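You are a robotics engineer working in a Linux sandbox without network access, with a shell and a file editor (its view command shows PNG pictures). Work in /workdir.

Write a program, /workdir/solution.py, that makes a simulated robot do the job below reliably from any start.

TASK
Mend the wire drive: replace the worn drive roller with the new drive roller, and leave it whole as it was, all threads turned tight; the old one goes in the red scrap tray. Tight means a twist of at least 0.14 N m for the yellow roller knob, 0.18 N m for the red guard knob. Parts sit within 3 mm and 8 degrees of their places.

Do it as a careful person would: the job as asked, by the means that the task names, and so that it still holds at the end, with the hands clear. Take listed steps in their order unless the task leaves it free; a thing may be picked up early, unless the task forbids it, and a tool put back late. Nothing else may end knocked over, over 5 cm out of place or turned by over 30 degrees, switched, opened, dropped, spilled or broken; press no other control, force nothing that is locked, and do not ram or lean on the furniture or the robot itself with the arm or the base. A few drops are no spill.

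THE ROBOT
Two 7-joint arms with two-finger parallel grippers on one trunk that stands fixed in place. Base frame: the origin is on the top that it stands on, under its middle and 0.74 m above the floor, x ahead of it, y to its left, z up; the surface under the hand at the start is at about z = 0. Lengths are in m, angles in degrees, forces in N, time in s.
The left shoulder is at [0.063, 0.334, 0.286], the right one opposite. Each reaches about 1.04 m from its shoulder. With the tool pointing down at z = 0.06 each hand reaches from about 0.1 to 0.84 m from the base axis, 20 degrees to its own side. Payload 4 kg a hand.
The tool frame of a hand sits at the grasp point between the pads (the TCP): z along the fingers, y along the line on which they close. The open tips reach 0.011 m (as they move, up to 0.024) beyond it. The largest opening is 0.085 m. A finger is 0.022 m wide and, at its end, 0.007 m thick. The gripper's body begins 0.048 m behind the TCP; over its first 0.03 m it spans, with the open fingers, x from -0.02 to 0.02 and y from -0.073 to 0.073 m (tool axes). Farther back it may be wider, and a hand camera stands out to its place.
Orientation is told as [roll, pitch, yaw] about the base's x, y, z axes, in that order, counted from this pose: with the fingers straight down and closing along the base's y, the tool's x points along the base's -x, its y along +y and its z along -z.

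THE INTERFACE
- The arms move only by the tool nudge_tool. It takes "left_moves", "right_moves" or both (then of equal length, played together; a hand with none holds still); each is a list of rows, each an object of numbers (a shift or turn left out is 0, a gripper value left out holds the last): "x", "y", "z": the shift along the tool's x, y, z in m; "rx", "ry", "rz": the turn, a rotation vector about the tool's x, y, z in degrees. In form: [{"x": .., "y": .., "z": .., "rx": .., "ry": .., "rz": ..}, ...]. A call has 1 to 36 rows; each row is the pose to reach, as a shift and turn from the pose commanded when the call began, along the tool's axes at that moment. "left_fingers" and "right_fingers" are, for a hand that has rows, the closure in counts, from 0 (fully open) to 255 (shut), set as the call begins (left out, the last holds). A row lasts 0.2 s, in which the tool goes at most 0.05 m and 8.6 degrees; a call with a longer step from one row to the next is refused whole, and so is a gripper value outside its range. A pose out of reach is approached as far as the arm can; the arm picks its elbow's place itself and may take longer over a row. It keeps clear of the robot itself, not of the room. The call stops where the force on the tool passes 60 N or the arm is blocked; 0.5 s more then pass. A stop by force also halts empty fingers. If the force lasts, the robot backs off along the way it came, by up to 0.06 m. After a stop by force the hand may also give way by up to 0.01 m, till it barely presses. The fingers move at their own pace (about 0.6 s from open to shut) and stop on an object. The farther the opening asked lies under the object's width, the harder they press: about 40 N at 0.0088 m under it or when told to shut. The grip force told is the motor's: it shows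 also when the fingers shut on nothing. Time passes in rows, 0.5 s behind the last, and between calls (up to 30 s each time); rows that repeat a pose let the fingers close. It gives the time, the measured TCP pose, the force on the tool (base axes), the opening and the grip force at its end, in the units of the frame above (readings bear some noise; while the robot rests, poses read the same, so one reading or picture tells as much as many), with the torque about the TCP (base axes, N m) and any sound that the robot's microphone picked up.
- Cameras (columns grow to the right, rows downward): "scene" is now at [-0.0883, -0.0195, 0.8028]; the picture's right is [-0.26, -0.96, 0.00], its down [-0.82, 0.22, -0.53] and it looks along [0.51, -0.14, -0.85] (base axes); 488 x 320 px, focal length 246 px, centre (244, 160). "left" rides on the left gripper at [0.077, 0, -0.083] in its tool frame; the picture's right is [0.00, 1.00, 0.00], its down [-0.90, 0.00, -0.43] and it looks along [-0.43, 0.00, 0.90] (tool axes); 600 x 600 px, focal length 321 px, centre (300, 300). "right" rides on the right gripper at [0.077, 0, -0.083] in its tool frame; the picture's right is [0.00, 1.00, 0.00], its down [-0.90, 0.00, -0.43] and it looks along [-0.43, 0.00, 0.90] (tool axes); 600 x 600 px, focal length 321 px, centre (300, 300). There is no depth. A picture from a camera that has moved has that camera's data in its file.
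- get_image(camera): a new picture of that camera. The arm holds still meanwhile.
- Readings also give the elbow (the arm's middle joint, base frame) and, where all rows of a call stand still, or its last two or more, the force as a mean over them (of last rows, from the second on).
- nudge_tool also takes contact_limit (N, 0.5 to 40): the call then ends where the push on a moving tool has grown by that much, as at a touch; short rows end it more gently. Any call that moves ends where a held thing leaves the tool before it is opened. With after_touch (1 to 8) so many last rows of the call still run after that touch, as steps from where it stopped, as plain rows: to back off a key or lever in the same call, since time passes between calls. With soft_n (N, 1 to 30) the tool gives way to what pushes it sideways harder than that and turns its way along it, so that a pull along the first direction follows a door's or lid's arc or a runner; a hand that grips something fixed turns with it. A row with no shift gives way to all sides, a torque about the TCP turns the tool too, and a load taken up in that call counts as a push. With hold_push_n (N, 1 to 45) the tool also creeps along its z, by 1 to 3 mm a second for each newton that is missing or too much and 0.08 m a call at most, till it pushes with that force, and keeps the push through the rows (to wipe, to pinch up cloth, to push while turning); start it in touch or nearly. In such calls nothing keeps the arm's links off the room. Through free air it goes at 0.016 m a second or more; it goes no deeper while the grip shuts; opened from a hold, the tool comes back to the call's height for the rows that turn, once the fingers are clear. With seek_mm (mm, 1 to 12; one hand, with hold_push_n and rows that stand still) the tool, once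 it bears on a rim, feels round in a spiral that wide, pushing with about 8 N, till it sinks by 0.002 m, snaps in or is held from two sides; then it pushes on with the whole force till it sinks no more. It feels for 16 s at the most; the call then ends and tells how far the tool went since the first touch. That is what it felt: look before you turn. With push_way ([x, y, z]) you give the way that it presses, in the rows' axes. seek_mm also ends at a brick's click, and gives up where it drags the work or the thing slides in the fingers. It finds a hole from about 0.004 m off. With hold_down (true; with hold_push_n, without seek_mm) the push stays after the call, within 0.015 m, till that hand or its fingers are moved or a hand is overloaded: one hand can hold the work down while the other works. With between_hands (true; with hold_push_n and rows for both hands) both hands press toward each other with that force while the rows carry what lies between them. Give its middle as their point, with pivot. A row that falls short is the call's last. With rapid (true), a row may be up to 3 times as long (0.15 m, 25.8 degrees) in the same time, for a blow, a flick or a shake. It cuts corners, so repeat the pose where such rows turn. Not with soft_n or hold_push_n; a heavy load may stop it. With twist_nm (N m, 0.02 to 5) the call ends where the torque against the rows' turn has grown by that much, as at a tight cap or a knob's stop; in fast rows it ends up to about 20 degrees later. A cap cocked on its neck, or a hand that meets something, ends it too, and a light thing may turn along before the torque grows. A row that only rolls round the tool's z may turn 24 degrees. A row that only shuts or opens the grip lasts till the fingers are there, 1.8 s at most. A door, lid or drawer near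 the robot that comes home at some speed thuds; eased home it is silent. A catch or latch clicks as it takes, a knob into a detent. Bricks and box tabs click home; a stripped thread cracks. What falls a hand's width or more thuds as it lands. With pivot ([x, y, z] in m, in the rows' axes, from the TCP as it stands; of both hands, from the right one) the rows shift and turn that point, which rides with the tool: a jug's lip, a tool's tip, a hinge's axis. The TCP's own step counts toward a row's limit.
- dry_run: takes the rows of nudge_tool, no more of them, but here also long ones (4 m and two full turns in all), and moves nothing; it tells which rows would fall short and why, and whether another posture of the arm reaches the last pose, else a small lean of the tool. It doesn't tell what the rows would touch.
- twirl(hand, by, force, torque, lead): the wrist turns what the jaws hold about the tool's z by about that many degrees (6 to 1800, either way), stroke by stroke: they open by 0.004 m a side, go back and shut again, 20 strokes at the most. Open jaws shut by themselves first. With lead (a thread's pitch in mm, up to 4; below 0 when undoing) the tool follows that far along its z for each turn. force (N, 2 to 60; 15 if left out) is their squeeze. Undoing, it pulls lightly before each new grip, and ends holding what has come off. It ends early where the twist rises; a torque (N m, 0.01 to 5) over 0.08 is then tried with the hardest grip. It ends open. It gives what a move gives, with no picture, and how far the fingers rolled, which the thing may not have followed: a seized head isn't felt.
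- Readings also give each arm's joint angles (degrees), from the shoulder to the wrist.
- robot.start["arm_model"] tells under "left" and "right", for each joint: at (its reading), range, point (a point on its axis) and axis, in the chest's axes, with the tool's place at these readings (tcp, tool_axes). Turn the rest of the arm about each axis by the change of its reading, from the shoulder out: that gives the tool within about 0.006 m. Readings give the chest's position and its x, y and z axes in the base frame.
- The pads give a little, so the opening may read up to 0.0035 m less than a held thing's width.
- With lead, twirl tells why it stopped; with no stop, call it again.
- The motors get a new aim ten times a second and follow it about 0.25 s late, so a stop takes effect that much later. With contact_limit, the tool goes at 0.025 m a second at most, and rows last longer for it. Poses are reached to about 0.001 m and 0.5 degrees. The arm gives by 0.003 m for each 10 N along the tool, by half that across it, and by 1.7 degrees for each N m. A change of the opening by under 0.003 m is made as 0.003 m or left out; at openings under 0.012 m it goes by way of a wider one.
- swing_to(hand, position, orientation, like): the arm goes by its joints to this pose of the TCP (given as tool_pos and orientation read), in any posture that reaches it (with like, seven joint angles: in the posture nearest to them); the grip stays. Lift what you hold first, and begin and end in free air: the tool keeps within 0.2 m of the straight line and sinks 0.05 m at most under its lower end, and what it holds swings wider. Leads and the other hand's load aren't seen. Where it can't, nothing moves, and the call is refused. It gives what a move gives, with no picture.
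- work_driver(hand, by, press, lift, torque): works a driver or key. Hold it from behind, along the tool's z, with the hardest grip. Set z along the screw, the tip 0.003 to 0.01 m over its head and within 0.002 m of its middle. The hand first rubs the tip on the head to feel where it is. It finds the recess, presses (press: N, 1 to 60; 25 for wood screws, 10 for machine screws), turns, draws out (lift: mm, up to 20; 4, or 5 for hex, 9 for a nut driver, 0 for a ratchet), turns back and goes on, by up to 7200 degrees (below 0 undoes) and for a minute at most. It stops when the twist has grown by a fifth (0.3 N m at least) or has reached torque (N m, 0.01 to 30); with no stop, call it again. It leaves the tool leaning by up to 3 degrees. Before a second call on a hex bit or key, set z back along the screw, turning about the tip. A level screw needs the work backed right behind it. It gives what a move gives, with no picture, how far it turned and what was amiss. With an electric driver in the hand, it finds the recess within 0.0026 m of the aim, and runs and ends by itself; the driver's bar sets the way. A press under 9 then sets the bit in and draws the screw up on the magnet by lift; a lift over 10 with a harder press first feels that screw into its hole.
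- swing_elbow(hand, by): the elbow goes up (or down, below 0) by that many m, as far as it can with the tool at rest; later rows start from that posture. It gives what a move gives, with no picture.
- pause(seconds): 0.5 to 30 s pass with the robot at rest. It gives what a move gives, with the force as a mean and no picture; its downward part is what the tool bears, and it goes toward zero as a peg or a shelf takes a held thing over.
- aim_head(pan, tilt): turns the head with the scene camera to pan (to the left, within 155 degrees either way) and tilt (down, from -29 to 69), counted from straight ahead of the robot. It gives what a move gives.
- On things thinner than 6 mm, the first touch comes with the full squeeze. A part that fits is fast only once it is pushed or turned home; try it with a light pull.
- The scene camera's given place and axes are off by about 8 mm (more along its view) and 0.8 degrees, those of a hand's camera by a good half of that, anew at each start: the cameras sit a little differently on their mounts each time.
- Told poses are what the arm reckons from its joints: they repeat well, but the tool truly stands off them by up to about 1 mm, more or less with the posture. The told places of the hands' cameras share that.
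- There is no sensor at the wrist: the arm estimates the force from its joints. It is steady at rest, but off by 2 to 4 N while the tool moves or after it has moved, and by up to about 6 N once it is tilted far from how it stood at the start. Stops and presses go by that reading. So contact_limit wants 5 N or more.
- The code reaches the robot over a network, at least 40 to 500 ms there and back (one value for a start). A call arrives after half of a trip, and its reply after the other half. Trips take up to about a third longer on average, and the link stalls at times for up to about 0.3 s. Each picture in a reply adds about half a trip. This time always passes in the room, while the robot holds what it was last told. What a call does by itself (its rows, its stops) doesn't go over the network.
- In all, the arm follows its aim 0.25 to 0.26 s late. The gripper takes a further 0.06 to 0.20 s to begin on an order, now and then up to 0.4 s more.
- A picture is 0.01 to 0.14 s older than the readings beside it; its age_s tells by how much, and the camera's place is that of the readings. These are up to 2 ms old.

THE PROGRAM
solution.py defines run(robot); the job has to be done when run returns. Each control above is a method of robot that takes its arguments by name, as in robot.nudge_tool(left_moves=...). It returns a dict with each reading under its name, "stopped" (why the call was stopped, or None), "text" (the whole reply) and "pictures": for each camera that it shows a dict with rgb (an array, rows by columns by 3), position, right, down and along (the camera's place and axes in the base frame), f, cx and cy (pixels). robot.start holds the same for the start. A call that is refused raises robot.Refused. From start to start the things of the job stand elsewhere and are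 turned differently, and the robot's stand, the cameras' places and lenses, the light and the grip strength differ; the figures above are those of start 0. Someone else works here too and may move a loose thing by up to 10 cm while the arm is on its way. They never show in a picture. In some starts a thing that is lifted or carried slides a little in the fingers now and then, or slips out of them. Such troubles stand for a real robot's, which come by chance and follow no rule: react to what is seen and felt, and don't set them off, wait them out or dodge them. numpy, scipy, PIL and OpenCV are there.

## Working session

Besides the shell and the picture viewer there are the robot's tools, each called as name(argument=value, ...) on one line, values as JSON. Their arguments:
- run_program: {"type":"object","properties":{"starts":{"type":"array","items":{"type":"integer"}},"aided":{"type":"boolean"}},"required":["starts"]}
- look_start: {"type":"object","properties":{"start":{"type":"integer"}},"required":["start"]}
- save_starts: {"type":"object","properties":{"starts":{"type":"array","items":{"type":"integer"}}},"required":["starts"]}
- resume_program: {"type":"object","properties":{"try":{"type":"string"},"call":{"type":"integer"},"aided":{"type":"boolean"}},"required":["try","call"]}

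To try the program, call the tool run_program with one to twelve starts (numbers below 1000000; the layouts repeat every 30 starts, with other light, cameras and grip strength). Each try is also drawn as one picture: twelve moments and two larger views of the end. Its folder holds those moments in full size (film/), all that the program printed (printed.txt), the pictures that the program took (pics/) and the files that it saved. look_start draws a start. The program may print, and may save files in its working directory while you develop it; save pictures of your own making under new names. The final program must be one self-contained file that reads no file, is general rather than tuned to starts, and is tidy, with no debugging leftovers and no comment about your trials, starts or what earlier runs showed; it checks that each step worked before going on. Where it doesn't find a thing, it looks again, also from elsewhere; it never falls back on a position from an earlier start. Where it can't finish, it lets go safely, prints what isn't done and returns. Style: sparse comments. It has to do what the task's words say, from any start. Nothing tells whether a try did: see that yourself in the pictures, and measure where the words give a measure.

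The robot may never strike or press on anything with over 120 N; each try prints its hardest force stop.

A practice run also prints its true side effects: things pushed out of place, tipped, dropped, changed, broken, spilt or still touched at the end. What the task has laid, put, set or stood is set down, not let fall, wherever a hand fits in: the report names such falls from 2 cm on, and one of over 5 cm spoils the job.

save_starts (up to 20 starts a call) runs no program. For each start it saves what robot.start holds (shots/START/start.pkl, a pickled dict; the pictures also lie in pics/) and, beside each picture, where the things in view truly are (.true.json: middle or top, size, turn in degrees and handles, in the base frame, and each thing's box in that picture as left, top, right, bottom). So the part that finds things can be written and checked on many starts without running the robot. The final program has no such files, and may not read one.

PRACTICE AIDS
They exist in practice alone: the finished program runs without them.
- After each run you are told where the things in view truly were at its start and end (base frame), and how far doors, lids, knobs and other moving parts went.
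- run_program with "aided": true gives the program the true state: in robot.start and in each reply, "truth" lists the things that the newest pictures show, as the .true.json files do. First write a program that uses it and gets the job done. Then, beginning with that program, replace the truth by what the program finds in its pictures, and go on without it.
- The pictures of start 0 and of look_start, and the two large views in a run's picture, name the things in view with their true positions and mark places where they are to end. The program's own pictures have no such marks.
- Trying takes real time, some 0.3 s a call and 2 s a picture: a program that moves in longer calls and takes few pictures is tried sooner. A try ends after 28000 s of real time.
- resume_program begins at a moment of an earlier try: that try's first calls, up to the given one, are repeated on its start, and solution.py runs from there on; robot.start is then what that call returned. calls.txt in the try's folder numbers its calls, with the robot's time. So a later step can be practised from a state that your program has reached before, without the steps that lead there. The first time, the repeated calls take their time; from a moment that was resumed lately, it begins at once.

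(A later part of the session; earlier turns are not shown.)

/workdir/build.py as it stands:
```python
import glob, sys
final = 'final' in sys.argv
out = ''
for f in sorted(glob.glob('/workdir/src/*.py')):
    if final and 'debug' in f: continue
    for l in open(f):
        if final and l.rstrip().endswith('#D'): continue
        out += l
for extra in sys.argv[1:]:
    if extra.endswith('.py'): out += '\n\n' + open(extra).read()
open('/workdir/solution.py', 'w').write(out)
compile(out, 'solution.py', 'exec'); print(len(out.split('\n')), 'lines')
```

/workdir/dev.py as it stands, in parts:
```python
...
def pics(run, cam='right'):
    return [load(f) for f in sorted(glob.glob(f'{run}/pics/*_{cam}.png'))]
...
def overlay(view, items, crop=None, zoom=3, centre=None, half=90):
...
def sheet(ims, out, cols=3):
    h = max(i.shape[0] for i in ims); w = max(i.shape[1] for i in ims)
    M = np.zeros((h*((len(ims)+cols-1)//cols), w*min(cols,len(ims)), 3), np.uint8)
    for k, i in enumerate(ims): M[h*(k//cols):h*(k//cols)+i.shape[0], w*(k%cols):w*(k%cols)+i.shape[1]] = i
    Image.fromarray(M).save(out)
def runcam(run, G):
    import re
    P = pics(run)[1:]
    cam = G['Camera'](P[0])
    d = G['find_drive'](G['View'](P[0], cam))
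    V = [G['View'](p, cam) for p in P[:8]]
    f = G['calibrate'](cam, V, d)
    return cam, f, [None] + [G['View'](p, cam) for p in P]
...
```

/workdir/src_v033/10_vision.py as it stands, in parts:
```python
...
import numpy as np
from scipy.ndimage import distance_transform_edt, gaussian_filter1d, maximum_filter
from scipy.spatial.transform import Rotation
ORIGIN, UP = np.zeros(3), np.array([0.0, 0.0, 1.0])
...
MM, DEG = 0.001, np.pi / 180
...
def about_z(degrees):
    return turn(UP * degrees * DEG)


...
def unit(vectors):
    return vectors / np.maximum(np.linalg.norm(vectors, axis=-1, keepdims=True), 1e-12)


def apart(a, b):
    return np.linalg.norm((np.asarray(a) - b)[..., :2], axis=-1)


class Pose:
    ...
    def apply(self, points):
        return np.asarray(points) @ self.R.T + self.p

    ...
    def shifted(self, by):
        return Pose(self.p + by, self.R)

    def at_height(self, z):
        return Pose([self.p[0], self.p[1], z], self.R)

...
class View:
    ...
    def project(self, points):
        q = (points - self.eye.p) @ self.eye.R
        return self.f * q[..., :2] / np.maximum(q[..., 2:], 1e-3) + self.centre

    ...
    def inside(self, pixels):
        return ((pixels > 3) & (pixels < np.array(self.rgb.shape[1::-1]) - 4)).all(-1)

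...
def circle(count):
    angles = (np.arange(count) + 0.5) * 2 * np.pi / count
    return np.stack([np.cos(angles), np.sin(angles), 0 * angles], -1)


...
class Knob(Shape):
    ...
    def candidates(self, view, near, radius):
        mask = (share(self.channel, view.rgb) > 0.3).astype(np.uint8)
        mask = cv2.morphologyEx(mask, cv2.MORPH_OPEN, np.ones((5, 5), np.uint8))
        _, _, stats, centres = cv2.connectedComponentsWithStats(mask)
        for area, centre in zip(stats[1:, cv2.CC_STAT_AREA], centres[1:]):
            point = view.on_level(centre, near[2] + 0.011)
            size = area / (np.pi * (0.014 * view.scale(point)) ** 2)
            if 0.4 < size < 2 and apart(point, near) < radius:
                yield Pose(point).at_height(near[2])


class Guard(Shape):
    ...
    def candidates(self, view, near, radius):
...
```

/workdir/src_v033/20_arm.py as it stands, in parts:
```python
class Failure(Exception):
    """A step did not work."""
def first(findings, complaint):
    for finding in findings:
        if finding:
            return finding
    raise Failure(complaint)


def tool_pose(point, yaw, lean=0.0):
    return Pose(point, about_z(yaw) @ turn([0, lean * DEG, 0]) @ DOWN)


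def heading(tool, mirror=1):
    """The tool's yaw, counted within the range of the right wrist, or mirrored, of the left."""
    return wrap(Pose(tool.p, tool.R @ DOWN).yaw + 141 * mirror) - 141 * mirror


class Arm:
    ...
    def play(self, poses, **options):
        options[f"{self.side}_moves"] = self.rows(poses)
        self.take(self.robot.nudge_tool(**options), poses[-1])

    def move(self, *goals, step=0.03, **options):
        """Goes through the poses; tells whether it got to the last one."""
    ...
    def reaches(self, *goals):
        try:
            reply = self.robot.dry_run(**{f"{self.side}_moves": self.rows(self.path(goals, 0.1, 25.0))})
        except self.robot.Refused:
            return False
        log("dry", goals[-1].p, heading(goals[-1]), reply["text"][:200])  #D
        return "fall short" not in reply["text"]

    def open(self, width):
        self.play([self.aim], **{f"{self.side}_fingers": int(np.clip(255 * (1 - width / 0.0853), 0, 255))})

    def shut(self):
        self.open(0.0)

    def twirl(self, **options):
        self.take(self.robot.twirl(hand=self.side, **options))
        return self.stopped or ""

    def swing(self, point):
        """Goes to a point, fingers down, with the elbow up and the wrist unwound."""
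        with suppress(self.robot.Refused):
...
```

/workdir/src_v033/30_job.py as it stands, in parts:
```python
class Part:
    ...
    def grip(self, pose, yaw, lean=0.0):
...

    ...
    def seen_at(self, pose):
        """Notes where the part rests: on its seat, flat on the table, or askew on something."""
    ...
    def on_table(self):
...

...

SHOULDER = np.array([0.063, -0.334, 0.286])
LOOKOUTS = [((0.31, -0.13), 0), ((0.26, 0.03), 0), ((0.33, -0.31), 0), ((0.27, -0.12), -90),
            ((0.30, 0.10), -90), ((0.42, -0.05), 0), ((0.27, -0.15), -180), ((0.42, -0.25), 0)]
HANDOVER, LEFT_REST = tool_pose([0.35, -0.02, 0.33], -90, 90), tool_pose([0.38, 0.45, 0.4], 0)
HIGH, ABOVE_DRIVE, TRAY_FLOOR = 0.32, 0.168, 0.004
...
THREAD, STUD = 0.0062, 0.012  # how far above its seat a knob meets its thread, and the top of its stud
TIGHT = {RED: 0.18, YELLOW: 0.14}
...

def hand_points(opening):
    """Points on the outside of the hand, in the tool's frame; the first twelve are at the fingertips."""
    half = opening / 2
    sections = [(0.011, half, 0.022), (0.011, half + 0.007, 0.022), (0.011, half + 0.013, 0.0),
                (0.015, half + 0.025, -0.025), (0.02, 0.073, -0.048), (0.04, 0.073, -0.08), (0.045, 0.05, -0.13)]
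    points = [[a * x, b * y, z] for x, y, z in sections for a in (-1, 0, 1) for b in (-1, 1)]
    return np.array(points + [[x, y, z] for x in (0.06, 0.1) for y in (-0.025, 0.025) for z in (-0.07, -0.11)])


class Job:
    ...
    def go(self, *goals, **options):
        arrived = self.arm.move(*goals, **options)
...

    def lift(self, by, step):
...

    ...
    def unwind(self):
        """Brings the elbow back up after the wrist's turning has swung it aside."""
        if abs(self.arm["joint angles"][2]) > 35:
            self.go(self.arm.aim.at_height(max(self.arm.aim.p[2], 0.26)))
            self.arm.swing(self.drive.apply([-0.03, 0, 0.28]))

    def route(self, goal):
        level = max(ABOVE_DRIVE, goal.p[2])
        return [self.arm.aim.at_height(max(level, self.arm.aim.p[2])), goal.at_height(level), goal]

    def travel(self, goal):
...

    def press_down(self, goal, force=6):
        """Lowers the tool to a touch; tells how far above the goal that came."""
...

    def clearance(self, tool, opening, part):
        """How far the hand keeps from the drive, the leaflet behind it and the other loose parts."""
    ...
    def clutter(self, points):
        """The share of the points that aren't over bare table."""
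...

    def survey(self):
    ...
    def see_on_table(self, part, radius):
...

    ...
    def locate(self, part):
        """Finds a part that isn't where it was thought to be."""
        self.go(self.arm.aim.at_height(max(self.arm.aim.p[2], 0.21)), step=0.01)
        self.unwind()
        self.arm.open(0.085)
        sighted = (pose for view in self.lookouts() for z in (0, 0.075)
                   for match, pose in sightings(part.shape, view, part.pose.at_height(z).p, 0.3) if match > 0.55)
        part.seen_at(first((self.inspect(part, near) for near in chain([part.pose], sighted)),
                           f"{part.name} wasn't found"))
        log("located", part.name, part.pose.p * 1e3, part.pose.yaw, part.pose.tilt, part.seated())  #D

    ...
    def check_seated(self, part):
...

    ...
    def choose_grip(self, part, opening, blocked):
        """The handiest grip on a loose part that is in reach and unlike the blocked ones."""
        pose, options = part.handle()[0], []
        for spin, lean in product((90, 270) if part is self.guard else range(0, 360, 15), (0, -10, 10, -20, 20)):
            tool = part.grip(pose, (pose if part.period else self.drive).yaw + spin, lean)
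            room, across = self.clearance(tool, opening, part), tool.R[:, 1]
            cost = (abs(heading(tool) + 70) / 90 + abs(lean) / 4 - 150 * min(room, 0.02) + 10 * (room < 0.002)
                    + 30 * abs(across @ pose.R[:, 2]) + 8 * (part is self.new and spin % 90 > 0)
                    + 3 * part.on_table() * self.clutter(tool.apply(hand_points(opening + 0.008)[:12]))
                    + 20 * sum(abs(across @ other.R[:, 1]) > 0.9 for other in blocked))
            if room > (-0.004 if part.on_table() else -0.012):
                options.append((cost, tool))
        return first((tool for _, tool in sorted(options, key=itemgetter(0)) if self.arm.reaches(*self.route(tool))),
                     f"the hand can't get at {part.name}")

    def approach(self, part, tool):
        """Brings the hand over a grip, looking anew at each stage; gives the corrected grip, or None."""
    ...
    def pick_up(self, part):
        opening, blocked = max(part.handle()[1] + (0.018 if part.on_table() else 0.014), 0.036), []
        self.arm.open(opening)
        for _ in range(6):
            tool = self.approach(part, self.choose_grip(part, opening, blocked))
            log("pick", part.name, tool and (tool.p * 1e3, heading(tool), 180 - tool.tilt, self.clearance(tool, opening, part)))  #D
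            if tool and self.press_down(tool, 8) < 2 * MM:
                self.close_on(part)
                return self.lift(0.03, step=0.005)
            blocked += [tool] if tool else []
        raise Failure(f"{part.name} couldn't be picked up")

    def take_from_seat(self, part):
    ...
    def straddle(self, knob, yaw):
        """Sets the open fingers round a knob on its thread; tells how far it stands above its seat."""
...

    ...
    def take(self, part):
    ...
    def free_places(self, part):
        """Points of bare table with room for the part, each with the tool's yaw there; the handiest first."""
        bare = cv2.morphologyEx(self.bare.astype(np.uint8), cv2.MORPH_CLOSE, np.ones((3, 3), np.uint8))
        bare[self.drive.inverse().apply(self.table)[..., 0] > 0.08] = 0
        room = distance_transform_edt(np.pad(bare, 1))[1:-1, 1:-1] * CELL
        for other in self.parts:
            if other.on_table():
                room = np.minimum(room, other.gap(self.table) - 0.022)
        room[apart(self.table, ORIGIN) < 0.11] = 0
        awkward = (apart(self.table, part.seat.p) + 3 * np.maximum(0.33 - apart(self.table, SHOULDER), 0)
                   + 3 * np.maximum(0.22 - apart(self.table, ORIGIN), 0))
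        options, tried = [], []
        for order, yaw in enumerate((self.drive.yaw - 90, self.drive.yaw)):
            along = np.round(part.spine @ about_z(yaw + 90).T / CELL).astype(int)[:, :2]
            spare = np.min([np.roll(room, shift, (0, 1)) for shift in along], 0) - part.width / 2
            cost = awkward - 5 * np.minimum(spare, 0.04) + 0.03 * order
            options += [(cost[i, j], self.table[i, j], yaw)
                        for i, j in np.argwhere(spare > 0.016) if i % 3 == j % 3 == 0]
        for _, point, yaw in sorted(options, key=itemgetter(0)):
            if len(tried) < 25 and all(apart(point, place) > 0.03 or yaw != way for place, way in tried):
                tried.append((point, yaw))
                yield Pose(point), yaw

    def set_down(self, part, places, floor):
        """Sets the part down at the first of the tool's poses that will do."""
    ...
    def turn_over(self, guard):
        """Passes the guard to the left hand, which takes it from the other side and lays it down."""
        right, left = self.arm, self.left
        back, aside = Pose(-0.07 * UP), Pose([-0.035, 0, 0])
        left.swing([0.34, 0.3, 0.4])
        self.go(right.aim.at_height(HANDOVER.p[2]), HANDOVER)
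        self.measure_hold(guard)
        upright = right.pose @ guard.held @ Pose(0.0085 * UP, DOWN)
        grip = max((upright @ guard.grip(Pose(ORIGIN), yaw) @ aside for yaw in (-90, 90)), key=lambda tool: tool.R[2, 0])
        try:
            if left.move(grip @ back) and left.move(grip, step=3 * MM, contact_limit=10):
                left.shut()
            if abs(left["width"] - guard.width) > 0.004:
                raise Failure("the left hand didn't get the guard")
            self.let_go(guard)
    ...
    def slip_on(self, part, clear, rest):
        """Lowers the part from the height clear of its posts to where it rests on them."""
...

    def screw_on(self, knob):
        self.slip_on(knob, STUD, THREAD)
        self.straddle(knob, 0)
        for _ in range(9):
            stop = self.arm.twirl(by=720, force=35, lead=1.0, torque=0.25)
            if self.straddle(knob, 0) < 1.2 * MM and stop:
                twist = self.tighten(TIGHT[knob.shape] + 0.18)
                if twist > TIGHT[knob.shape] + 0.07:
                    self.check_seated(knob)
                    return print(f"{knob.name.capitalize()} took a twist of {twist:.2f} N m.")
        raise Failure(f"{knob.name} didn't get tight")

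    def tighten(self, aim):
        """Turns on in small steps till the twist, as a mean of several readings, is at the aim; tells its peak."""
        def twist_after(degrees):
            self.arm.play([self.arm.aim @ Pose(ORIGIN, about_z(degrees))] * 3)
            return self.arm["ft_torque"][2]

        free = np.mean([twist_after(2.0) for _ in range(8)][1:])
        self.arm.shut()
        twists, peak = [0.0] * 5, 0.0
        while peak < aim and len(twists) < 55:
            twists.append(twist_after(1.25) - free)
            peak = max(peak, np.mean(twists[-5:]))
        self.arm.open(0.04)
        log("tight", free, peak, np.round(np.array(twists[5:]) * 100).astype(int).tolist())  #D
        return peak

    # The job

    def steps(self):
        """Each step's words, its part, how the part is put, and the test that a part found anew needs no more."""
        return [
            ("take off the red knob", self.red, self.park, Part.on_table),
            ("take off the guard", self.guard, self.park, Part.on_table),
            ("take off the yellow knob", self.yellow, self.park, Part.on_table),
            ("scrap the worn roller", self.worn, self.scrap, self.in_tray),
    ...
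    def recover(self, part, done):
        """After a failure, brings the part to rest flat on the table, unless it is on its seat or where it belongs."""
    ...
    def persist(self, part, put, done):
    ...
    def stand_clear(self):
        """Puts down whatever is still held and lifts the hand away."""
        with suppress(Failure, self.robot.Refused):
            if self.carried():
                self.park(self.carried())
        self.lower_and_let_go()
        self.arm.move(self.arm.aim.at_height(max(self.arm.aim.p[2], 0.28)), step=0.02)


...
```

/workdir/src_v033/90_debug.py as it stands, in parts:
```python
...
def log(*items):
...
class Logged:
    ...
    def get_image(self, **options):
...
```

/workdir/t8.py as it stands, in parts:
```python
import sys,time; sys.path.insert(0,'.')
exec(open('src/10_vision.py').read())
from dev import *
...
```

```bash
cd /workdir; python - <<'E'
p='src/30_job.py'; s=open(p).read()
def rep(a,b):
    global s
    assert s.count(a)==1,(s.count(a),a)
    s=s.replace(a,b)
a=s.index('    def screw_on(self, knob):'); b=s.index('    # The job')
s=s[:a]+'''    def screw_on(self, knob):
        self.slip_on(knob, STUD, THREAD)
        self.straddle(knob, 0)
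        for _ in range(9):
            stop = self.arm.twirl(by=720, force=35, lead=1.0, torque=0.25)
            if self.straddle(knob, 0) < 1.2 * MM and stop:
                twist, stands = self.tighten()
                if stands and twist > TIGHT[knob.shape] + 0.07:
                    self.check_seated(knob)
                    print(f"{knob.name.capitalize()} took a twist of {twist:.2f} N m.")
                    return
        raise Failure(f"{knob.name} didn't get tight")

    def tighten(self):
        """Turns a knob hand-tight; tells the greatest twist, and whether the fingers ended by riding up its lobes."""
        def step(degrees):
            self.arm.play([self.arm.aim @ Pose(ORIGIN, about_z(degrees))] * 3)
            return self.arm["ft_torque"][2], self.arm["width"]

        idle = np.mean([step(2.0)[0] for _ in range(8)][1:])
        self.arm.shut()
        twists, widths = np.transpose([step(1.25) for _ in range(48)])
        self.arm.open(0.04)
        log("tight", idle, np.round((twists - idle) * 100).astype(int).tolist())  #D
        return uniform_filter1d(twists, 5).max() - idle, (widths - np.minimum.accumulate(widths)).max() > 0.3 * MM

'''+s[b:]
rep('''            self.go(self.arm.aim.at_height(max(self.arm.aim.p[2], 0.26)))
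            self.arm.swing(self.drive.apply([-0.03, 0, 0.28]))
''','''            if not self.arm.move(self.raised(0.26)):
                self.travel(Pose(HOME, self.arm.aim.R))
            self.arm.swing(HOME)
''')
rep('''    def route(self, goal):
        level = max(ABOVE_DRIVE, goal.p[2])
        return [self.arm.aim.at_height(max(level, self.arm.aim.p[2])), goal.at_height(level), goal]
''','''    def raised(self, height):
        return self.arm.aim.at_height(max(self.arm.aim.p[2], height))

    def route(self, goal):
        return [self.raised(ABOVE_DRIVE), goal.at_height(max(ABOVE_DRIVE, goal.p[2])), goal]
''')
rep('''        self.go(self.arm.aim.at_height(max(self.arm.aim.p[2], 0.21)), step=0.01)
''','''        self.arm.move(self.raised(0.21), step=0.01)
''')
rep('''        self.arm.move(self.arm.aim.at_height(max(self.arm.aim.p[2], 0.28)), step=0.02)''','''        self.arm.move(self.raised(0.28), step=0.02)''')
rep('''SHOULDER = np.array([0.063, -0.334, 0.286])
''','''RIGHT_SHOULDER, LEFT_SHOULDER, HOME = (0.063, -0.334, 0.286), (0.063, 0.334, 0.286), (0.31, -0.13, 0.28)
''')
rep('''        awkward = (apart(self.table, part.seat.p) + 3 * np.maximum(0.33 - apart(self.table, SHOULDER), 0)
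                   + 3 * np.maximum(0.22 - apart(self.table, ORIGIN), 0))
''','''        awkward = apart(self.table, part.seat.p)
        for body, berth in ((ORIGIN, 0.22), (RIGHT_SHOULDER, 0.33), (LEFT_SHOULDER, 0.25)):
            awkward += 3 * np.maximum(berth - apart(self.table, body), 0)
''')
rep('''        self.go(right.aim.at_height(HANDOVER.p[2]), HANDOVER)
''','''        self.travel(Pose(HOME, right.aim.R))
        self.go(HANDOVER)
''')
open(p,'w').write(s)
p='src/10_vision.py'; s=open(p).read()
rep('gaussian_filter1d, maximum_filter','gaussian_filter1d, maximum_filter, uniform_filter1d')
open(p,'w').write(s)
E
cat > x_drag.py <<'E'
def run(robot):
    robot = Logged(robot); job = Job(robot); job.survey()
    red, yellow, guard, worn, new = job.parts
    job.persist(red, job.park, Part.on_table)
    job.persist(guard, job.park, Part.on_table)
    def drag(part, top, way, yaw, push):
        before = part.pose.p.copy()
        job.arm.shut()
        tool = tool_pose(part.pose.p + (top + 0.024) * UP, yaw)
        job.travel(tool.shifted(0.02 * UP))
        z = job.press_down(tool.shifted(-0.01 * UP), 6)
        f0 = job.arm["ft_force"]
        job.arm.move(job.arm.aim.shifted(way), step=0.004, **push)
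        f1 = job.arm["ft_force"]
        job.lift(0.06, step=0.01); job.arm.open(0.07)
        job.see_on_table(part, 0.08)
        log("T drag", part.name, yaw, push, z * 1e3, f0, f1, way * 1e3, (part.pose.p - before) * 1e3, part.pose.yaw)
    for part, top in ((guard, 0.012), (new, 0.012), (red, 0.017)):
        drag(part, top, np.array([-0.02, 0, 0]), -90, {})
        drag(part, top, np.array([0.02, 0, 0]), -90, dict(hold_push_n=8))
        drag(part, top, np.array([-0.02, 0, 0]), 0, dict(hold_push_n=8))
        drag(part, top, np.array([0.02, 0, 0]), 0, {})
    rng = np.random.default_rng(1)
    for k in range(14):
        try:
            job.take(red)
            here = job.arm.aim
            job.travel(tool_pose([0.3, 0.04, 0.168], -90, rng.normal() * 5))
            way = rng.normal(size=3) * [1, 1, 0]; way = unit(way) * 0.02
            job.go(job.arm.aim.shifted(-2 * way))
            job.arm.play([job.arm.aim.shifted(way * i) for i in (1, 2, 3, 4)], right_fingers=140)
            red.pose, red.held = job.arm.pose @ red.held, None
            job.locate(red)
            t = [t for t in robot.get_image(camera="right")["truth"] if "red guard" in t["name"]]
            log("T drop", red.pose.p * 1e3, red.pose.tilt, t and (np.array(t[0]["centre"]) * 1e3, t[0]["tilt"]))
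            if not red.on_table():
                job.recover(red, Part.on_table)
        except Failure as f:
            log("T fail", f); break
    job.stand_clear()
E
python build.py x_drag.py
```

```text
1285 lines
```

run_program(starts=[149], aided=true)

```text
start 149: the program crashed; ended at 504 s after 155 calls; force stops 0; side effects: none; picture: runs/035_start149/film.png
truly, at the start (base frame, m): new drive roller middle [0.254, -0.092, 0.006], turned 121.0 degrees; clear roller guard middle [0.375, -0.115, 0.108], turned -90.0 degrees; yellow roller knob middle [0.375, -0.115, 0.097], turned -90.0 degrees; red guard knob middle [0.375, -0.06, 0.122], turned -90.0 degrees; worn drive roller middle [0.375, -0.115, 0.082], turned -90.0 degrees; red scrap tray top [0.35, -0.34, 0.004], turned -90.0 degrees; red scrap tray middle [0.35, -0.34, 0.015], turned -90.0 degrees; drive leaflet middle [0.579, -0.096, 0.133], turned -83.0 degrees; mains rocker middle [0.445, 0.205, 0.017], turned -110.0 degrees
truly, at the end (base frame, m): new drive roller middle [0.249, -0.091, 0.006], turned 120.0 degrees; clear roller guard middle [0.163, 0.041, 0.006], turned -91.0 degrees; yellow roller knob middle [0.375, -0.115, 0.097], turned -90.0 degrees; red guard knob middle [0.343, 0.033, 0.009], turned -3.0 degrees; worn drive roller middle [0.375, -0.115, 0.082], turned -90.0 degrees; red scrap tray top [0.35, -0.34, 0.004], turned -90.0 degrees; blue pointer knob middle [0.367, 0.205, 0.011], turned -130.0 degrees; red cable socket middle [0.29, 0.205, 0.017], turned -90.0 degrees; mains rocker middle [0.445, 0.205, 0.017], turned -110.0 degrees; panel fuse middle [0.33, 0.28, 0.023], turned 180.0 degrees; green lamp lens middle [0.375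, 0.28, 0.019], turned -90.0 degrees; drive leaflet middle [0.579, -0.096, 0.133], turned -83.0 degrees; yellow lamp lens middle [0.42, 0.28, 0.019], turned -90.0 degrees; red scrap tray middle [0.35, -0.34, 0.015], turned -90.0 degrees; panel leaflet middle [0.629, 0.465, 0.133], turned -90.0 degrees
Traceback (most recent call last):
  File "solution.py", line 1265, in run
    drag(part, top, np.array([-0.02, 0, 0]), 0, dict(hold_push_n=8))
    ~~~~^^^^^^^^^^^^^^^^^^^^^^^^^^^^^^^^^^^^^^^^^^^^^^^^^^^^^^^^^^^^
  File "solution.py", line 1259, in drag
    job.lift(0.06, step=0.01); job.arm.open(0.07)
    ~~~~~~~~^^^^^^^^^^^^^^^^^
  File "solution.py", line 686, in lift
    self.go(self.arm.aim.shifted(by * UP), step=step)
    ~~~~~~~^^^^^^^^^^^^^^^^^^^^^^^^^^^^^^^^^^^^^^^^^^
  File "solution.py", line 683, in go
    raise Failure(f"the arm didn't get there ({self.arm.stopped})")
<run_path>.Failure: the arm didn't get there (None)
```

```bash
cd /workdir; grep -E "^ *[0-9.]+ (T|resting) " runs/035_start149/log.txt | cut -c9-220
```

```text
T drag the guard -90 {} 9.900 (-0.200 1.400 1.500) (0.100 0.400 -0.500) [-20.   0.   0.] [-7.95 -0.69  0.  ] -0.646
T drag the guard -90 {'hold_push_n': 8} 9.200 (0.500 -0.600 1.000) (-3.600 -0.600 8.400) [20.  0.  0.] [-34.63 -39.54   0.  ] 0.849
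T drag the guard 0 {'hold_push_n': 8} 9.800 (-1.100 -0.300 1.800) (2.600 1.300 7.100) [-20.   0.   0.] [-19.78   1.31   0.  ] -1.296
T drag the guard 0 {} 9.900 (-0.800 0.400 0.300) (0.600 1.200 0.600) [20.  0.  0.] [-0.1537  0.1657  0.    ] -1.260
T drag the new roller -90 {} 9.800 (0.600 1.000 0.800) (0.000 0.500 0.700) [-20.   0.   0.] [-4.43 -0.27  0.  ] 29.458
T drag the new roller -90 {'hold_push_n': 8} 9.700 (-0.100 0.700 1.400) (-2.000 1.900 7.700) [20.  0.  0.] [18.61  0.55  0.  ] 29.622
T drag the new roller 0 {'hold_push_n': 8} 9.800 (0.600 2.200 0.200) (3.200 0.000 7.900) [-20.   0.   0.] [-19.41  -0.64   0.  ] 29.727
T drag the new roller 0 {} 10.000 (-0.100 1.200 0.500) (-0.200 0.900 0.700) [20.  0.  0.] [0.048  0.0318 0.    ] 30.097
T drag the red knob -90 {} 9.800 (0.700 1.600 -0.100) (1.200 1.600 0.100) [-20.   0.   0.] [-3.77 -0.79  0.  ] 179.071
T drag the red knob -90 {'hold_push_n': 8} 9.800 (1.400 1.700 1.200) (-3.100 2.000 7.100) [20.  0.  0.] [20.07  0.4   0.  ] 179.808
```

```bash
cd /workdir; tail -5 runs/035_start149/log.txt | cut -c1-330; tail -8 runs/035_start149/calls.txt
```

```text
  492.4     r [0.3616, 0.032, 0.1679] [0.0, 0.1, -90.2] F [0.8, -0.4, 1.3] Tz -0.03 w 0.0 J (31 33 -30 93 18 59 24) 
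  496.7     r [0.3619, 0.0326, 0.0605] [0.1, -0.1, 0.1] F [1.3, 0.6, 0.9] Tz 0.02 w 0.0 J (23 49 -45 99 44 51 93) 
  499.4     r [0.3623, 0.0329, 0.0409] [0.1, -0.1, 0.1] F [0.5, 0.1, 6.3] Tz -0.05 w 0.0 J (24 51 -43 100 45 48 92) stopped in row 9 (right hand): the force on the tool changed by as much as was asked; the commanded pose now lies on the row's line, as far along as the tool got
  501.7     r [0.3443, 0.0336, 0.0407] [0.3, -0.5, 0.1] F [2.0, 0.2, 8.1] Tz -0.01 w 0.0 J (25 50 -43 102 46 47 89) 
  504.0     r [0.3425, 0.0325, 0.0966] [0.1, -0.2, 0.0] F [1.9, 1.0, 1.3] Tz -0.02 w 0.0 J (23 45 -48 100 40 54 93) 
148 488.3 s nudge_tool
149 488.7 s get_image
150 490.5 s nudge_tool
151 492.4 s nudge_tool
152 496.7 s nudge_tool
153 499.4 s nudge_tool
154 501.7 s nudge_tool
155 504.0 s nudge_tool
```

```bash
cd /workdir; python - <<'E'
p='src/30_job.py'; s=open(p).read()
def rep(a,b):
    global s
    assert s.count(a)==1,(s.count(a),a)
    s=s.replace(a,b)
rep('''        awkward = apart(self.table, part.seat.p)
        for body, berth in ((ORIGIN, 0.22), (RIGHT_SHOULDER, 0.33), (LEFT_SHOULDER, 0.25)):
            awkward += 3 * np.maximum(berth - apart(self.table, body), 0)
''','''        awkward = apart(self.table, part.seat.p) + cramp(self.table)
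''')
rep('''RIGHT_SHOULDER, LEFT_SHOULDER, HOME = (0.063, -0.334, 0.286), (0.063, 0.334, 0.286), (0.31, -0.13, 0.28)
''','''HOME = (0.31, -0.13, 0.28)
''')
rep('''def hand_points(opening):''','''def cramp(points):
    """How far points of the table lie within the awkward reach round the trunk and the two shoulders."""
    zones = ((ORIGIN, 0.22), ((0.063, -0.334, 0), 0.33), ((0.063, 0.334, 0), 0.25))
    return 3 * sum(np.maximum(radius - apart(points, middle), 0) for middle, radius in zones)


def hand_points(opening):''')
rep('''        return first((tool for _, tool in sorted(options, key=itemgetter(0)) if self.arm.reaches(*self.route(tool))),
                     f"the hand can't get at {part.name}")
''','''        tools = (tool for _, tool in sorted(options, key=itemgetter(0)))
        return next((tool for tool in tools if self.arm.reaches(*self.route(tool))), None)
''')
rep('''"""The handiest grip on a loose part that is in reach and unlike the blocked ones."""''','''"""The handiest grip on a loose part that is in reach and unlike the blocked ones, or None."""''')
rep('''            tool = self.approach(part, self.choose_grip(part, opening, blocked))
''','''            tool = self.choose_grip(part, opening, blocked)
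            if not tool:
                break
            tool = self.approach(part, tool)
''')
rep('''        raise Failure(f"{part.name} couldn't be picked up")
''','''        if part.pose.p[2] < 0.02:
            self.drag(part, self.way_out(part))
        raise Failure(f"{part.name} couldn't be picked up")

    def way_out(self, part):
        """A short shift toward bare table, away from the drive and the robot."""
        def cost(way):
            moved = part.pose.shifted(way)
            return self.clutter(moved.apply(part.shape.BODY)) + cramp(moved.p) - 2 * apart(moved.p, self.drive.p)
        return min(0.05 * circle(16), key=cost)

    def drag(self, part, way):
        """Slides a part over the table with the shut fingertips on its top."""
        tools = (tool_pose(part.pose.at_height(0).p, self.drive.yaw - spin, lean) @ Pose(-0.024 * UP)
                 for lean in (0, -15, 15, -30, 30) for spin in range(0, 181, 45))
        tool = first((tool for tool in tools if self.clearance(tool.shifted(0.008 * UP), 0, part) > 0
                      and self.arm.reaches(*self.route(tool), tool.shifted(way))), f"{part.name} is out of reach")
        log("drag", part.name, way * 1e3, heading(tool), 180 - tool.tilt)  #D
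        self.travel(tool.shifted(0.14 * UP))
        self.arm.shut()
        self.go(tool.shifted(0.04 * UP))
        self.press_down(tool)
        self.arm.move(self.arm.aim.shifted(way), step=0.004, hold_push_n=8)
        part.pose = part.pose.shifted(way)
        self.arm.move(self.raised(0.1), step=0.01)
''')
open(p,'w').write(s)
E
cat > x_drag.py <<'E'
_log = log
def log(*items):
    if items[0] in ("FAILURE", "located"):
        items = (items[0].lower() + ":",) + items[1:]
    _log(*items)

def run(robot):
    robot = Logged(robot); job = Job(robot); job.survey()
    red, yellow, guard, worn, new = job.parts
    job.persist(red, job.park, Part.on_table)
    job.persist(guard, job.park, Part.on_table)
    rng = np.random.default_rng(1)
    for k in range(14):
        try:
            job.take(red)
            job.travel(tool_pose([0.34, 0.06, 0.168], -90, rng.normal() * 5))
            way = rng.normal(size=3) * [1, 1, 0]; way = unit(way) * 0.025
            job.go(job.arm.aim.shifted(-2 * way))
            job.arm.play([job.arm.aim.shifted(way * i) for i in (1, 2, 3, 4)], right_fingers=160)
            red.pose, red.held = job.arm.pose @ red.held, None
            job.locate(red)
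            t = [t for t in robot.get_image(camera="right")["truth"] if "red guard" in t["name"]]
            log("T drop", red.pose.p * 1e3, red.pose.tilt, t and (np.array(t[0]["centre"]) * 1e3, t[0]["tilt"]))
            if not red.on_table():
                job.recover(red, Part.on_table)
        except Failure as f:
            log("T fail", f); break
    job.persist(red, job.park, Part.on_table)
    job.persist(new, lambda p: job.set_down(p, [p.grip(Pose([0.33, 0.13, 0]), -90)], 0), Part.on_table)
    new.seen_at(new.pose)
    for target in (job.drive.apply([-0.082, 0, 0]), np.array([0.16, -0.19, 0])):
        try:
            job.take(guard); job.set_down(guard, [guard.grip(Pose([0.235, -0.12, 0]), -90)], 0.0); job.see_on_table(guard, 0.03)
            job.drag(guard, target - guard.pose.p)
            job.locate(guard)
            log("T placed", guard.pose.p, guard.pose.yaw)
            job.persist(guard, job.park, lambda p: False)
            log("T recovered", guard.pose.p)
        except Failure as f:
            log("T fail", f)
    job.stand_clear()
E
python build.py x_drag.py
```

```text
1317 lines
```

run_program(starts=[149], aided=true)

```text
start 149: the program crashed; ended at 1392 s after 536 calls; force stops 0; side effects: none; picture: runs/036_start149/film.png
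truly, at the start (base frame, m): new drive roller middle [0.254, -0.092, 0.006], turned 121.0 degrees; clear roller guard middle [0.375, -0.115, 0.108], turned -90.0 degrees; yellow roller knob middle [0.375, -0.115, 0.097], turned -90.0 degrees; red guard knob middle [0.375, -0.06, 0.122], turned -90.0 degrees; worn drive roller middle [0.375, -0.115, 0.082], turned -90.0 degrees; red scrap tray top [0.35, -0.34, 0.004], turned -90.0 degrees; red scrap tray middle [0.35, -0.34, 0.015], turned -90.0 degrees; drive leaflet middle [0.579, -0.096, 0.133], turned -83.0 degrees; mains rocker middle [0.445, 0.205, 0.017], turned -110.0 degrees
truly, at the end (base frame, m): new drive roller middle [0.254, -0.092, 0.006], turned 121.0 degrees; clear roller guard middle [0.214, 0.069, 0.006], turned -90.0 degrees; yellow roller knob middle [0.375, -0.115, 0.097], turned -90.0 degrees; red guard knob middle [0.187, 0.234, 0.009], turned -118.0 degrees; worn drive roller middle [0.375, -0.115, 0.082], turned -90.0 degrees; red scrap tray top [0.35, -0.34, 0.004], turned -90.0 degrees; drive leaflet middle [0.579, -0.096, 0.133], turned -83.0 degrees; red scrap tray middle [0.35, -0.34, 0.015], turned -90.0 degrees; panel leaflet middle [0.629, 0.465, 0.133], turned -90.0 degrees; green lamp lens middle [0.375, 0.28, 0.019], turned -90.0 degrees; panel fuse middle [0.33, 0.28, 0.023], turned 180.0 degrees; yellow lamp lens middle [0.42, 0.28, 0.019], turned -90.0 degrees
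Traceback (most recent call last):
  File "solution.py", line 1303, in run
    job.persist(red, job.park, Part.on_table)
    ~~~~~~~~~~~^^^^^^^^^^^^^^^^^^^^^^^^^^^^^^
  File "solution.py", line 1195, in persist
    self.recover(part, done)
    ~~~~~~~~~~~~^^^^^^^^^^^^
  File "solution.py", line 1182, in recover
    self.locate(part)
    ~~~~~~~~~~~^^^^^^
  File "solution.py", line 831, in locate
    part.seen_at(first((self.inspect(part, near) for near in chain([part.pose], sighted)),
                 ~~~~~^^^^^^^^^^^^^^^^^^^^^^^^^^^^^^^^^^^^^^^^^^^^^^^^^^^^^^^^^^^^^^^^^^^^
  File "solution.py", line 481, in first
    raise Failure(complaint)
<run_path>.Failure: the red knob wasn't found
```

```bash
cd /workdir; grep -E "^ *[0-9.]+ (T|resting|drag|failure:) " runs/036_start149/log.txt | cut -c1-170
```

```text
  384.5 resting ((0.980 [312.7   48.22  -0.37] -2 2) (0.980 [312.7   48.12  -0.38] -140 2) (0.980 [312.76  48.25  -0.37] -1 2))
  384.5 T drop [312.7   48.22   0.  ] 0.000 ([312.  47.   9.] 0)
  433.1 resting ((0.500 [288.37 199.76   7.77] 177 18) (0.470 [490.81  47.16  61.28] 93 72) (0.450 [490.92  45.04  61.88] 166 73))
  456.9 resting ((0.530 [489.66  47.9   62.81] -27 78) (0.520 [489.61  49.35  63.09] 74 76) (0.510 [489.7   48.39  62.66] -67 69))
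  474.1 resting ((0.490 [536.32  44.89  -2.01] -2 23) (0.420 [503.33  57.34  63.73] -10 92) (0.420 [502.89  57.59  64.29] 100 87))
  509.3 resting ((0.500 [535.11  49.5   -0.9 ] 5 23) (0.480 [513.07  52.2   62.78] 38 104) (0.450 [492.2   47.11  58.45] -42 77))
  525.2 T fail the red knob wasn't found
  540.9 failure: the fingers missed the red knob
  557.7 resting ((0.550 [293.17 197.46   5.82] 164 32) (0.500 [289.03 194.79   5.92] 173 41) (0.450 [490.99  44.77  61.48] 157 72))
  579.9 resting ((0.620 [289.56 209.39  24.72] 79 20) (0.620 [289.   208.28  25.83] 114 15) (0.570 [288.51 207.59  21.76] 7 9))
  595.5 resting ((0.530 [536.25  56.85  -0.85] -4 21) (0.500 [491.06  48.05  60.28] 7 69) (0.490 [491.92  43.58  61.12] 55 71))
  612.7 resting ((0.520 [533.14  45.17   2.33] -4 24) (0.450 [489.25  44.09  64.23] -77 80) (0.450 [447.75 215.82  29.19] 0 94))
  630.0 resting ((0.650 [447.3  215.18  31.6 ] 21 76) (0.630 [449.72 214.98  24.84] 12 69) (0.620 [438.22 196.26  37.7 ] 33 104))
  667.1 resting ((0.510 [490.    43.25  63.79] -34 70) (0.490 [534.37  49.33   0.8 ] 6 23) (0.440 [489.16  45.    63.69] 56 81))
  689.9 resting ((0.610 [286.95 207.67  23.19] 36 16) (0.610 [288.94 208.76  22.68] -75 20) (0.600 [289.84 209.37  23.68] 61 25))
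  697.5 failure: the red knob wasn't found
  722.9 resting ((0.440 [490.58  44.95  62.61] 106 73) (0.440 [490.16  47.85  62.75] 170 73) (0.430 [490.14  47.76  62.77] 123 73))
  746.8 resting ((0.500 [490.68  48.49  61.06] 10 69) (0.500 [490.55  47.16  61.48] -8 70) (0.500 [534.45  56.58   1.4 ] -6 21))
  764.0 resting ((0.710 [447.35 213.4   37.13] 43 112) (0.490 [534.7   45.12   1.24] 1 22) (0.450 [490.69  47.43  60.72] -46 78))
  799.3 resting ((0.520 [491.07  43.1   61.68] 36 71) (0.500 [490.09  43.31  63.37] 86 70) (0.490 [532.69  48.46   2.53] 4 23))
  815.1 failure: the red knob wasn't found
  834.2 resting ((0.520 [302.97 200.57  10.75] 37 68) (0.480 [298.78 200.79   8.44] -92 34) (0.430 [490.45  47.83  62.03] -154 74))
  858.0 resting ((0.480 [535.88  57.    -1.  ] -6 21) (0.470 [509.95  53.16  63.5 ] -17 93) (0.460 [490.85  47.66  60.67] 79 79))
  875.2 resting ((0.500 [535.16  45.06  -0.17] 7 22) (0.480 [493.68  48.15  56.19] -41 74) (0.460 [514.34  49.39  62.42] 35 104))
  910.6 resting ((0.500 [490.05  48.2   61.95] 88 71) (0.470 [493.42  48.31  57.26] -22 74) (0.440 [539.91  49.19  -6.79] -1 22))
  932.8 resting ((0.620 [283.41 205.81  27.32] -29 20) (0.600 [285.84 206.65  24.5 ] -5 13) (0.580 [285.99 205.96  24.73] 11 13))
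  940.3 failure: the red knob wasn't found
  965.3 resting ((0.590 [293.48 198.04   6.67] 113 30) (0.510 [490.25  45.78  61.51] 112 72) (0.490 [287.5  198.43   7.17] 147 25))
  989.2 resting ((0.510 [533.32  56.26   2.59] -2 23) (0.500 [491.54  49.1   58.68] 117 67) (0.500 [487.9   44.1   65.99] 36 75))
 1006.3 resting ((0.510 [489.94  42.69  64.49] -106 72) (0.490 [536.49  44.93  -1.93] 3 23) (0.480 [489.58  48.65  62.53] -72 70))
 1041.7 resting ((0.500 [510.75  53.22  64.71] 27 99) (0.480 [537.92  48.99  -3.71] -9 19) (0.470 [490.2   46.73  61.84] -73 80))
 1057.7 failure: the red knob wasn't found
 1076.4 resting ((0.560 [299.73 202.3    6.9 ] 158 34) (0.530 [293.6  197.98   6.49] -127 29) (0.520 [295.37 197.97   6.89] 155 32))
 1100.2 resting ((0.550 [490.89  48.38  60.34] -23 68) (0.520 [529.56  55.4    7.37] -3 24) (0.500 [491.19  47.51  59.86] 30 73))
 1117.4 resting ((0.490 [532.99  45.15   3.04] 0 23) (0.430 [491.6   39.91  62.23] -40 84) (0.430 [525.5   15.17 103.18] 1 64))
 1152.8 resting ((0.490 [536.52  49.31  -2.37] 5 22) (0.490 [491.11  48.36  59.52] 49 70) (0.450 [512.48  52.98  63.33] 13 103))
 1168.8 failure: the red knob wasn't found
 1187.6 resting ((0.570 [297.27 200.17   6.25] 168 32) (0.490 [491.24  44.03  61.99] 148 70) (0.490 [491.05  44.41  62.  ] -170 72))
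 1211.4 resting ((0.490 [525.61   9.14 106.48] -120 71) (0.490 [489.11  43.31  64.71] 76 71) (0.480 [537.57  57.29  -3.52] -5 21))
 1228.6 resting ((0.580 [449.66 217.9   33.28] 36 122) (0.510 [490.98  46.88  60.22] -18 74) (0.510 [489.71  47.71  61.94] -4 73))
 1264.2 resting ((0.520 [490.58  47.47  60.71] -14 73) (0.520 [533.3   48.5    2.42] -5 22) (0.450 [491.    46.69  60.15] -26 80))
 1280.1 failure: the red knob wasn't found
 1298.8 resting ((0.540 [296.88 199.42   6.63] 93 34) (0.530 [293.22 197.18   6.46] -81 34) (0.500 [490.37  47.2   61.49] 146 70))
 1322.8 resting ((0.500 [535.38  57.    -0.25] -5 20) (0.480 [511.57  45.15  65.83] -42 102) (0.400 [542.59  14.69 111.57] 102 101))
 1339.9 resting ((0.590 [447.3  215.82  33.01] 52 102) (0.500 [536.93  45.14  -2.76] 4 22) (0.480 [512.14  53.11  62.84] 19 102))
 1375.3 resting ((0.480 [535.89  49.44  -1.27] 5 23) (0.480 [512.45  52.73  63.94] -96 104) (0.410 [489.76  40.3   64.97] -63 87))
 1391.2 failure: the red knob wasn't found
```

```bash
cd /workdir; awk '$1>415 && $1<526' runs/036_start149/log.txt | grep -E " pic " | sed -E 's/(new|cle|yel|wor):[^ )]*//g' | cut -c1-30 | tr '\n' ';'; awk '$2>412 && $2<526 && $4=="get_image" {print $1}' runs/036_start149/calls.txt | tr '\n' ' '; python - <<'E'
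import glob,numpy as np
from dev import *
G={'log':lambda *a:None}; exec(open('src/10_vision.py').read(),G)
cam,f,V=runcam('runs/036_start149',G)
P=[None]+pics('runs/036_start149')[1:]
T=np.array([.187,.234,0.0]); ims=[]
for i in range(28,56):
    v=V[i]; px=v.project(T+[0,0,.01])
    if v.inside(px):
        s=G['sightings'](G['RED'],v,T,0.03)
        print(i,P[i]['file'][-13:-10],v.eye.p.round(2),px.round(),[(round(m,2)) for m,p in s])
        ims.append(overlay(v,[],centre=px,half=50,zoom=2))
sheet(ims[:10],'view/a.png',5)
E
```

```text
  424.3   pic 34 (   red:[187,;  428.7   pic 35 (   red:[187,;  433.1   pic 36 (   red:[187,;  437.3   pic 37 (   red:[187,;  440.5   pic 38 (   red:[187,;  448.1   pic 39 (   red:[187,;  452.5   pic 40 (   red:[187,;  456.9   pic 41 (   red:[187,;  465.3   pic 42 (   red:[187,;  469.7   pic 43 (   red:[187,;  474.1   pic 44 (   red:[187,;  480.2   pic 45 (   red:[187,;  484.8   pic 46 (   red:[187,;  488.4   pic 47 (   red:[187,;  492.9   pic 48 (   red:[187,;  500.4   pic 49 (   red:[187,;  504.9   pic 50 (   red:[187,;  509.3   pic 51 (   red:[187,;  517.7   pic 52 (   red:[187,;  525.2   pic 53 (   red:[187,;120 122 124 126 128 131 133 135 138 140 142 144 146 148 150 153 155 157 160 163 34 139 [0.45 0.02 0.3 ] [122. 399.] []
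38 148 [0.18 0.03 0.41] [483. 151.] []
39 151 [0.51 0.01 0.3 ] [123. 428.] []
42 159 [0.51 0.05 0.3 ] [154. 429.] []
47 170 [0.3  0.18 0.41] [192.  90.] []
49 175 [0.51 0.03 0.3 ] [142. 428.] []
52 183 [ 0.35 -0.15  0.41] [ 17. 282.] []
54 199 [0.45 0.02 0.3 ] [125. 397.] []
```

View /workdir/view/a.png

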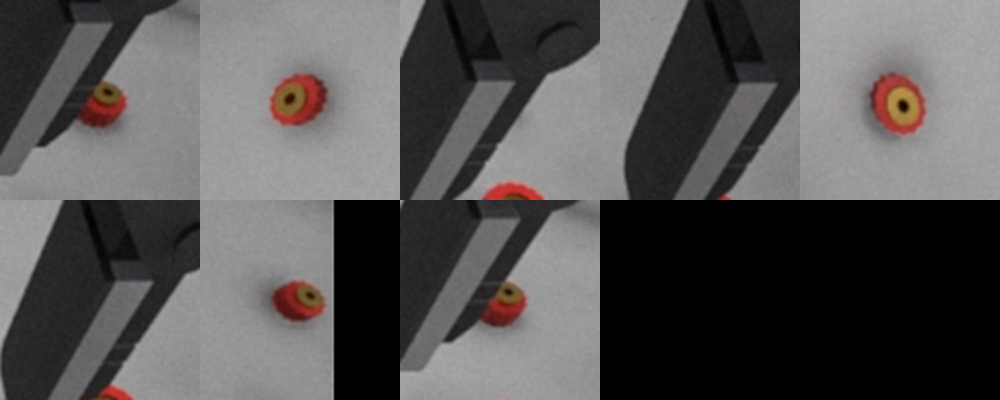

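```bash
cd /workdir; python - <<'E'
p='src/10_vision.py'; s=open(p).read()
def rep(a,b):
    global s
    assert s.count(a)==1,(s.count(a),a)
    s=s.replace(a,b)
rep('''        mask = cv2.morphologyEx(mask, cv2.MORPH_OPEN, np.ones((5, 5), np.uint8))
''','''        mask = cv2.drawContours(mask, cv2.findContours(mask, cv2.RETR_EXTERNAL, cv2.CHAIN_APPROX_SIMPLE)[0], -1, 1, -1)
        mask = cv2.morphologyEx(mask, cv2.MORPH_OPEN, np.ones((5, 5), np.uint8))
''')
open(p,'w').write(s)
E
python - <<'E'
import glob,numpy as np
from dev import *
G={'log':lambda *a:None}; exec(open('src/10_vision.py').read(),G)
cam,f,V=runcam('runs/036_start149',G)
T=np.array([.187,.234,0.0])
for i in (38,47,52):
    v=V[i]
    print(i,[(round(m,2),p.p.round(3)) for m,p in G['sightings'](G['RED'],v,T,0.3)], [p.p.round(3) for p in G['RED'].candidates(v,T,.05)])
print(G['resting_pose'](G['RED'],[V[i] for i in (38,47,52)],G['Pose'](T),G['Pose']([.375,-.06,.114])).p)
E
```

```text
38 [(np.float64(0.4), array([ 0.458,  0.213, -0.   ]))] [array([0.186, 0.228, 0.   ])]
47 [(np.float64(0.9), array([ 0.188,  0.236, -0.   ])), (np.float64(0.38), array([0.452, 0.208, 0.   ]))] [array([0.188, 0.236, 0.   ])]
52 [(np.float64(0.32), array([0.288, 0.211, 0.   ]))] [array([0.191, 0.226, 0.   ])]
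[ 0.1861021   0.23746177 -0.00288969]
```

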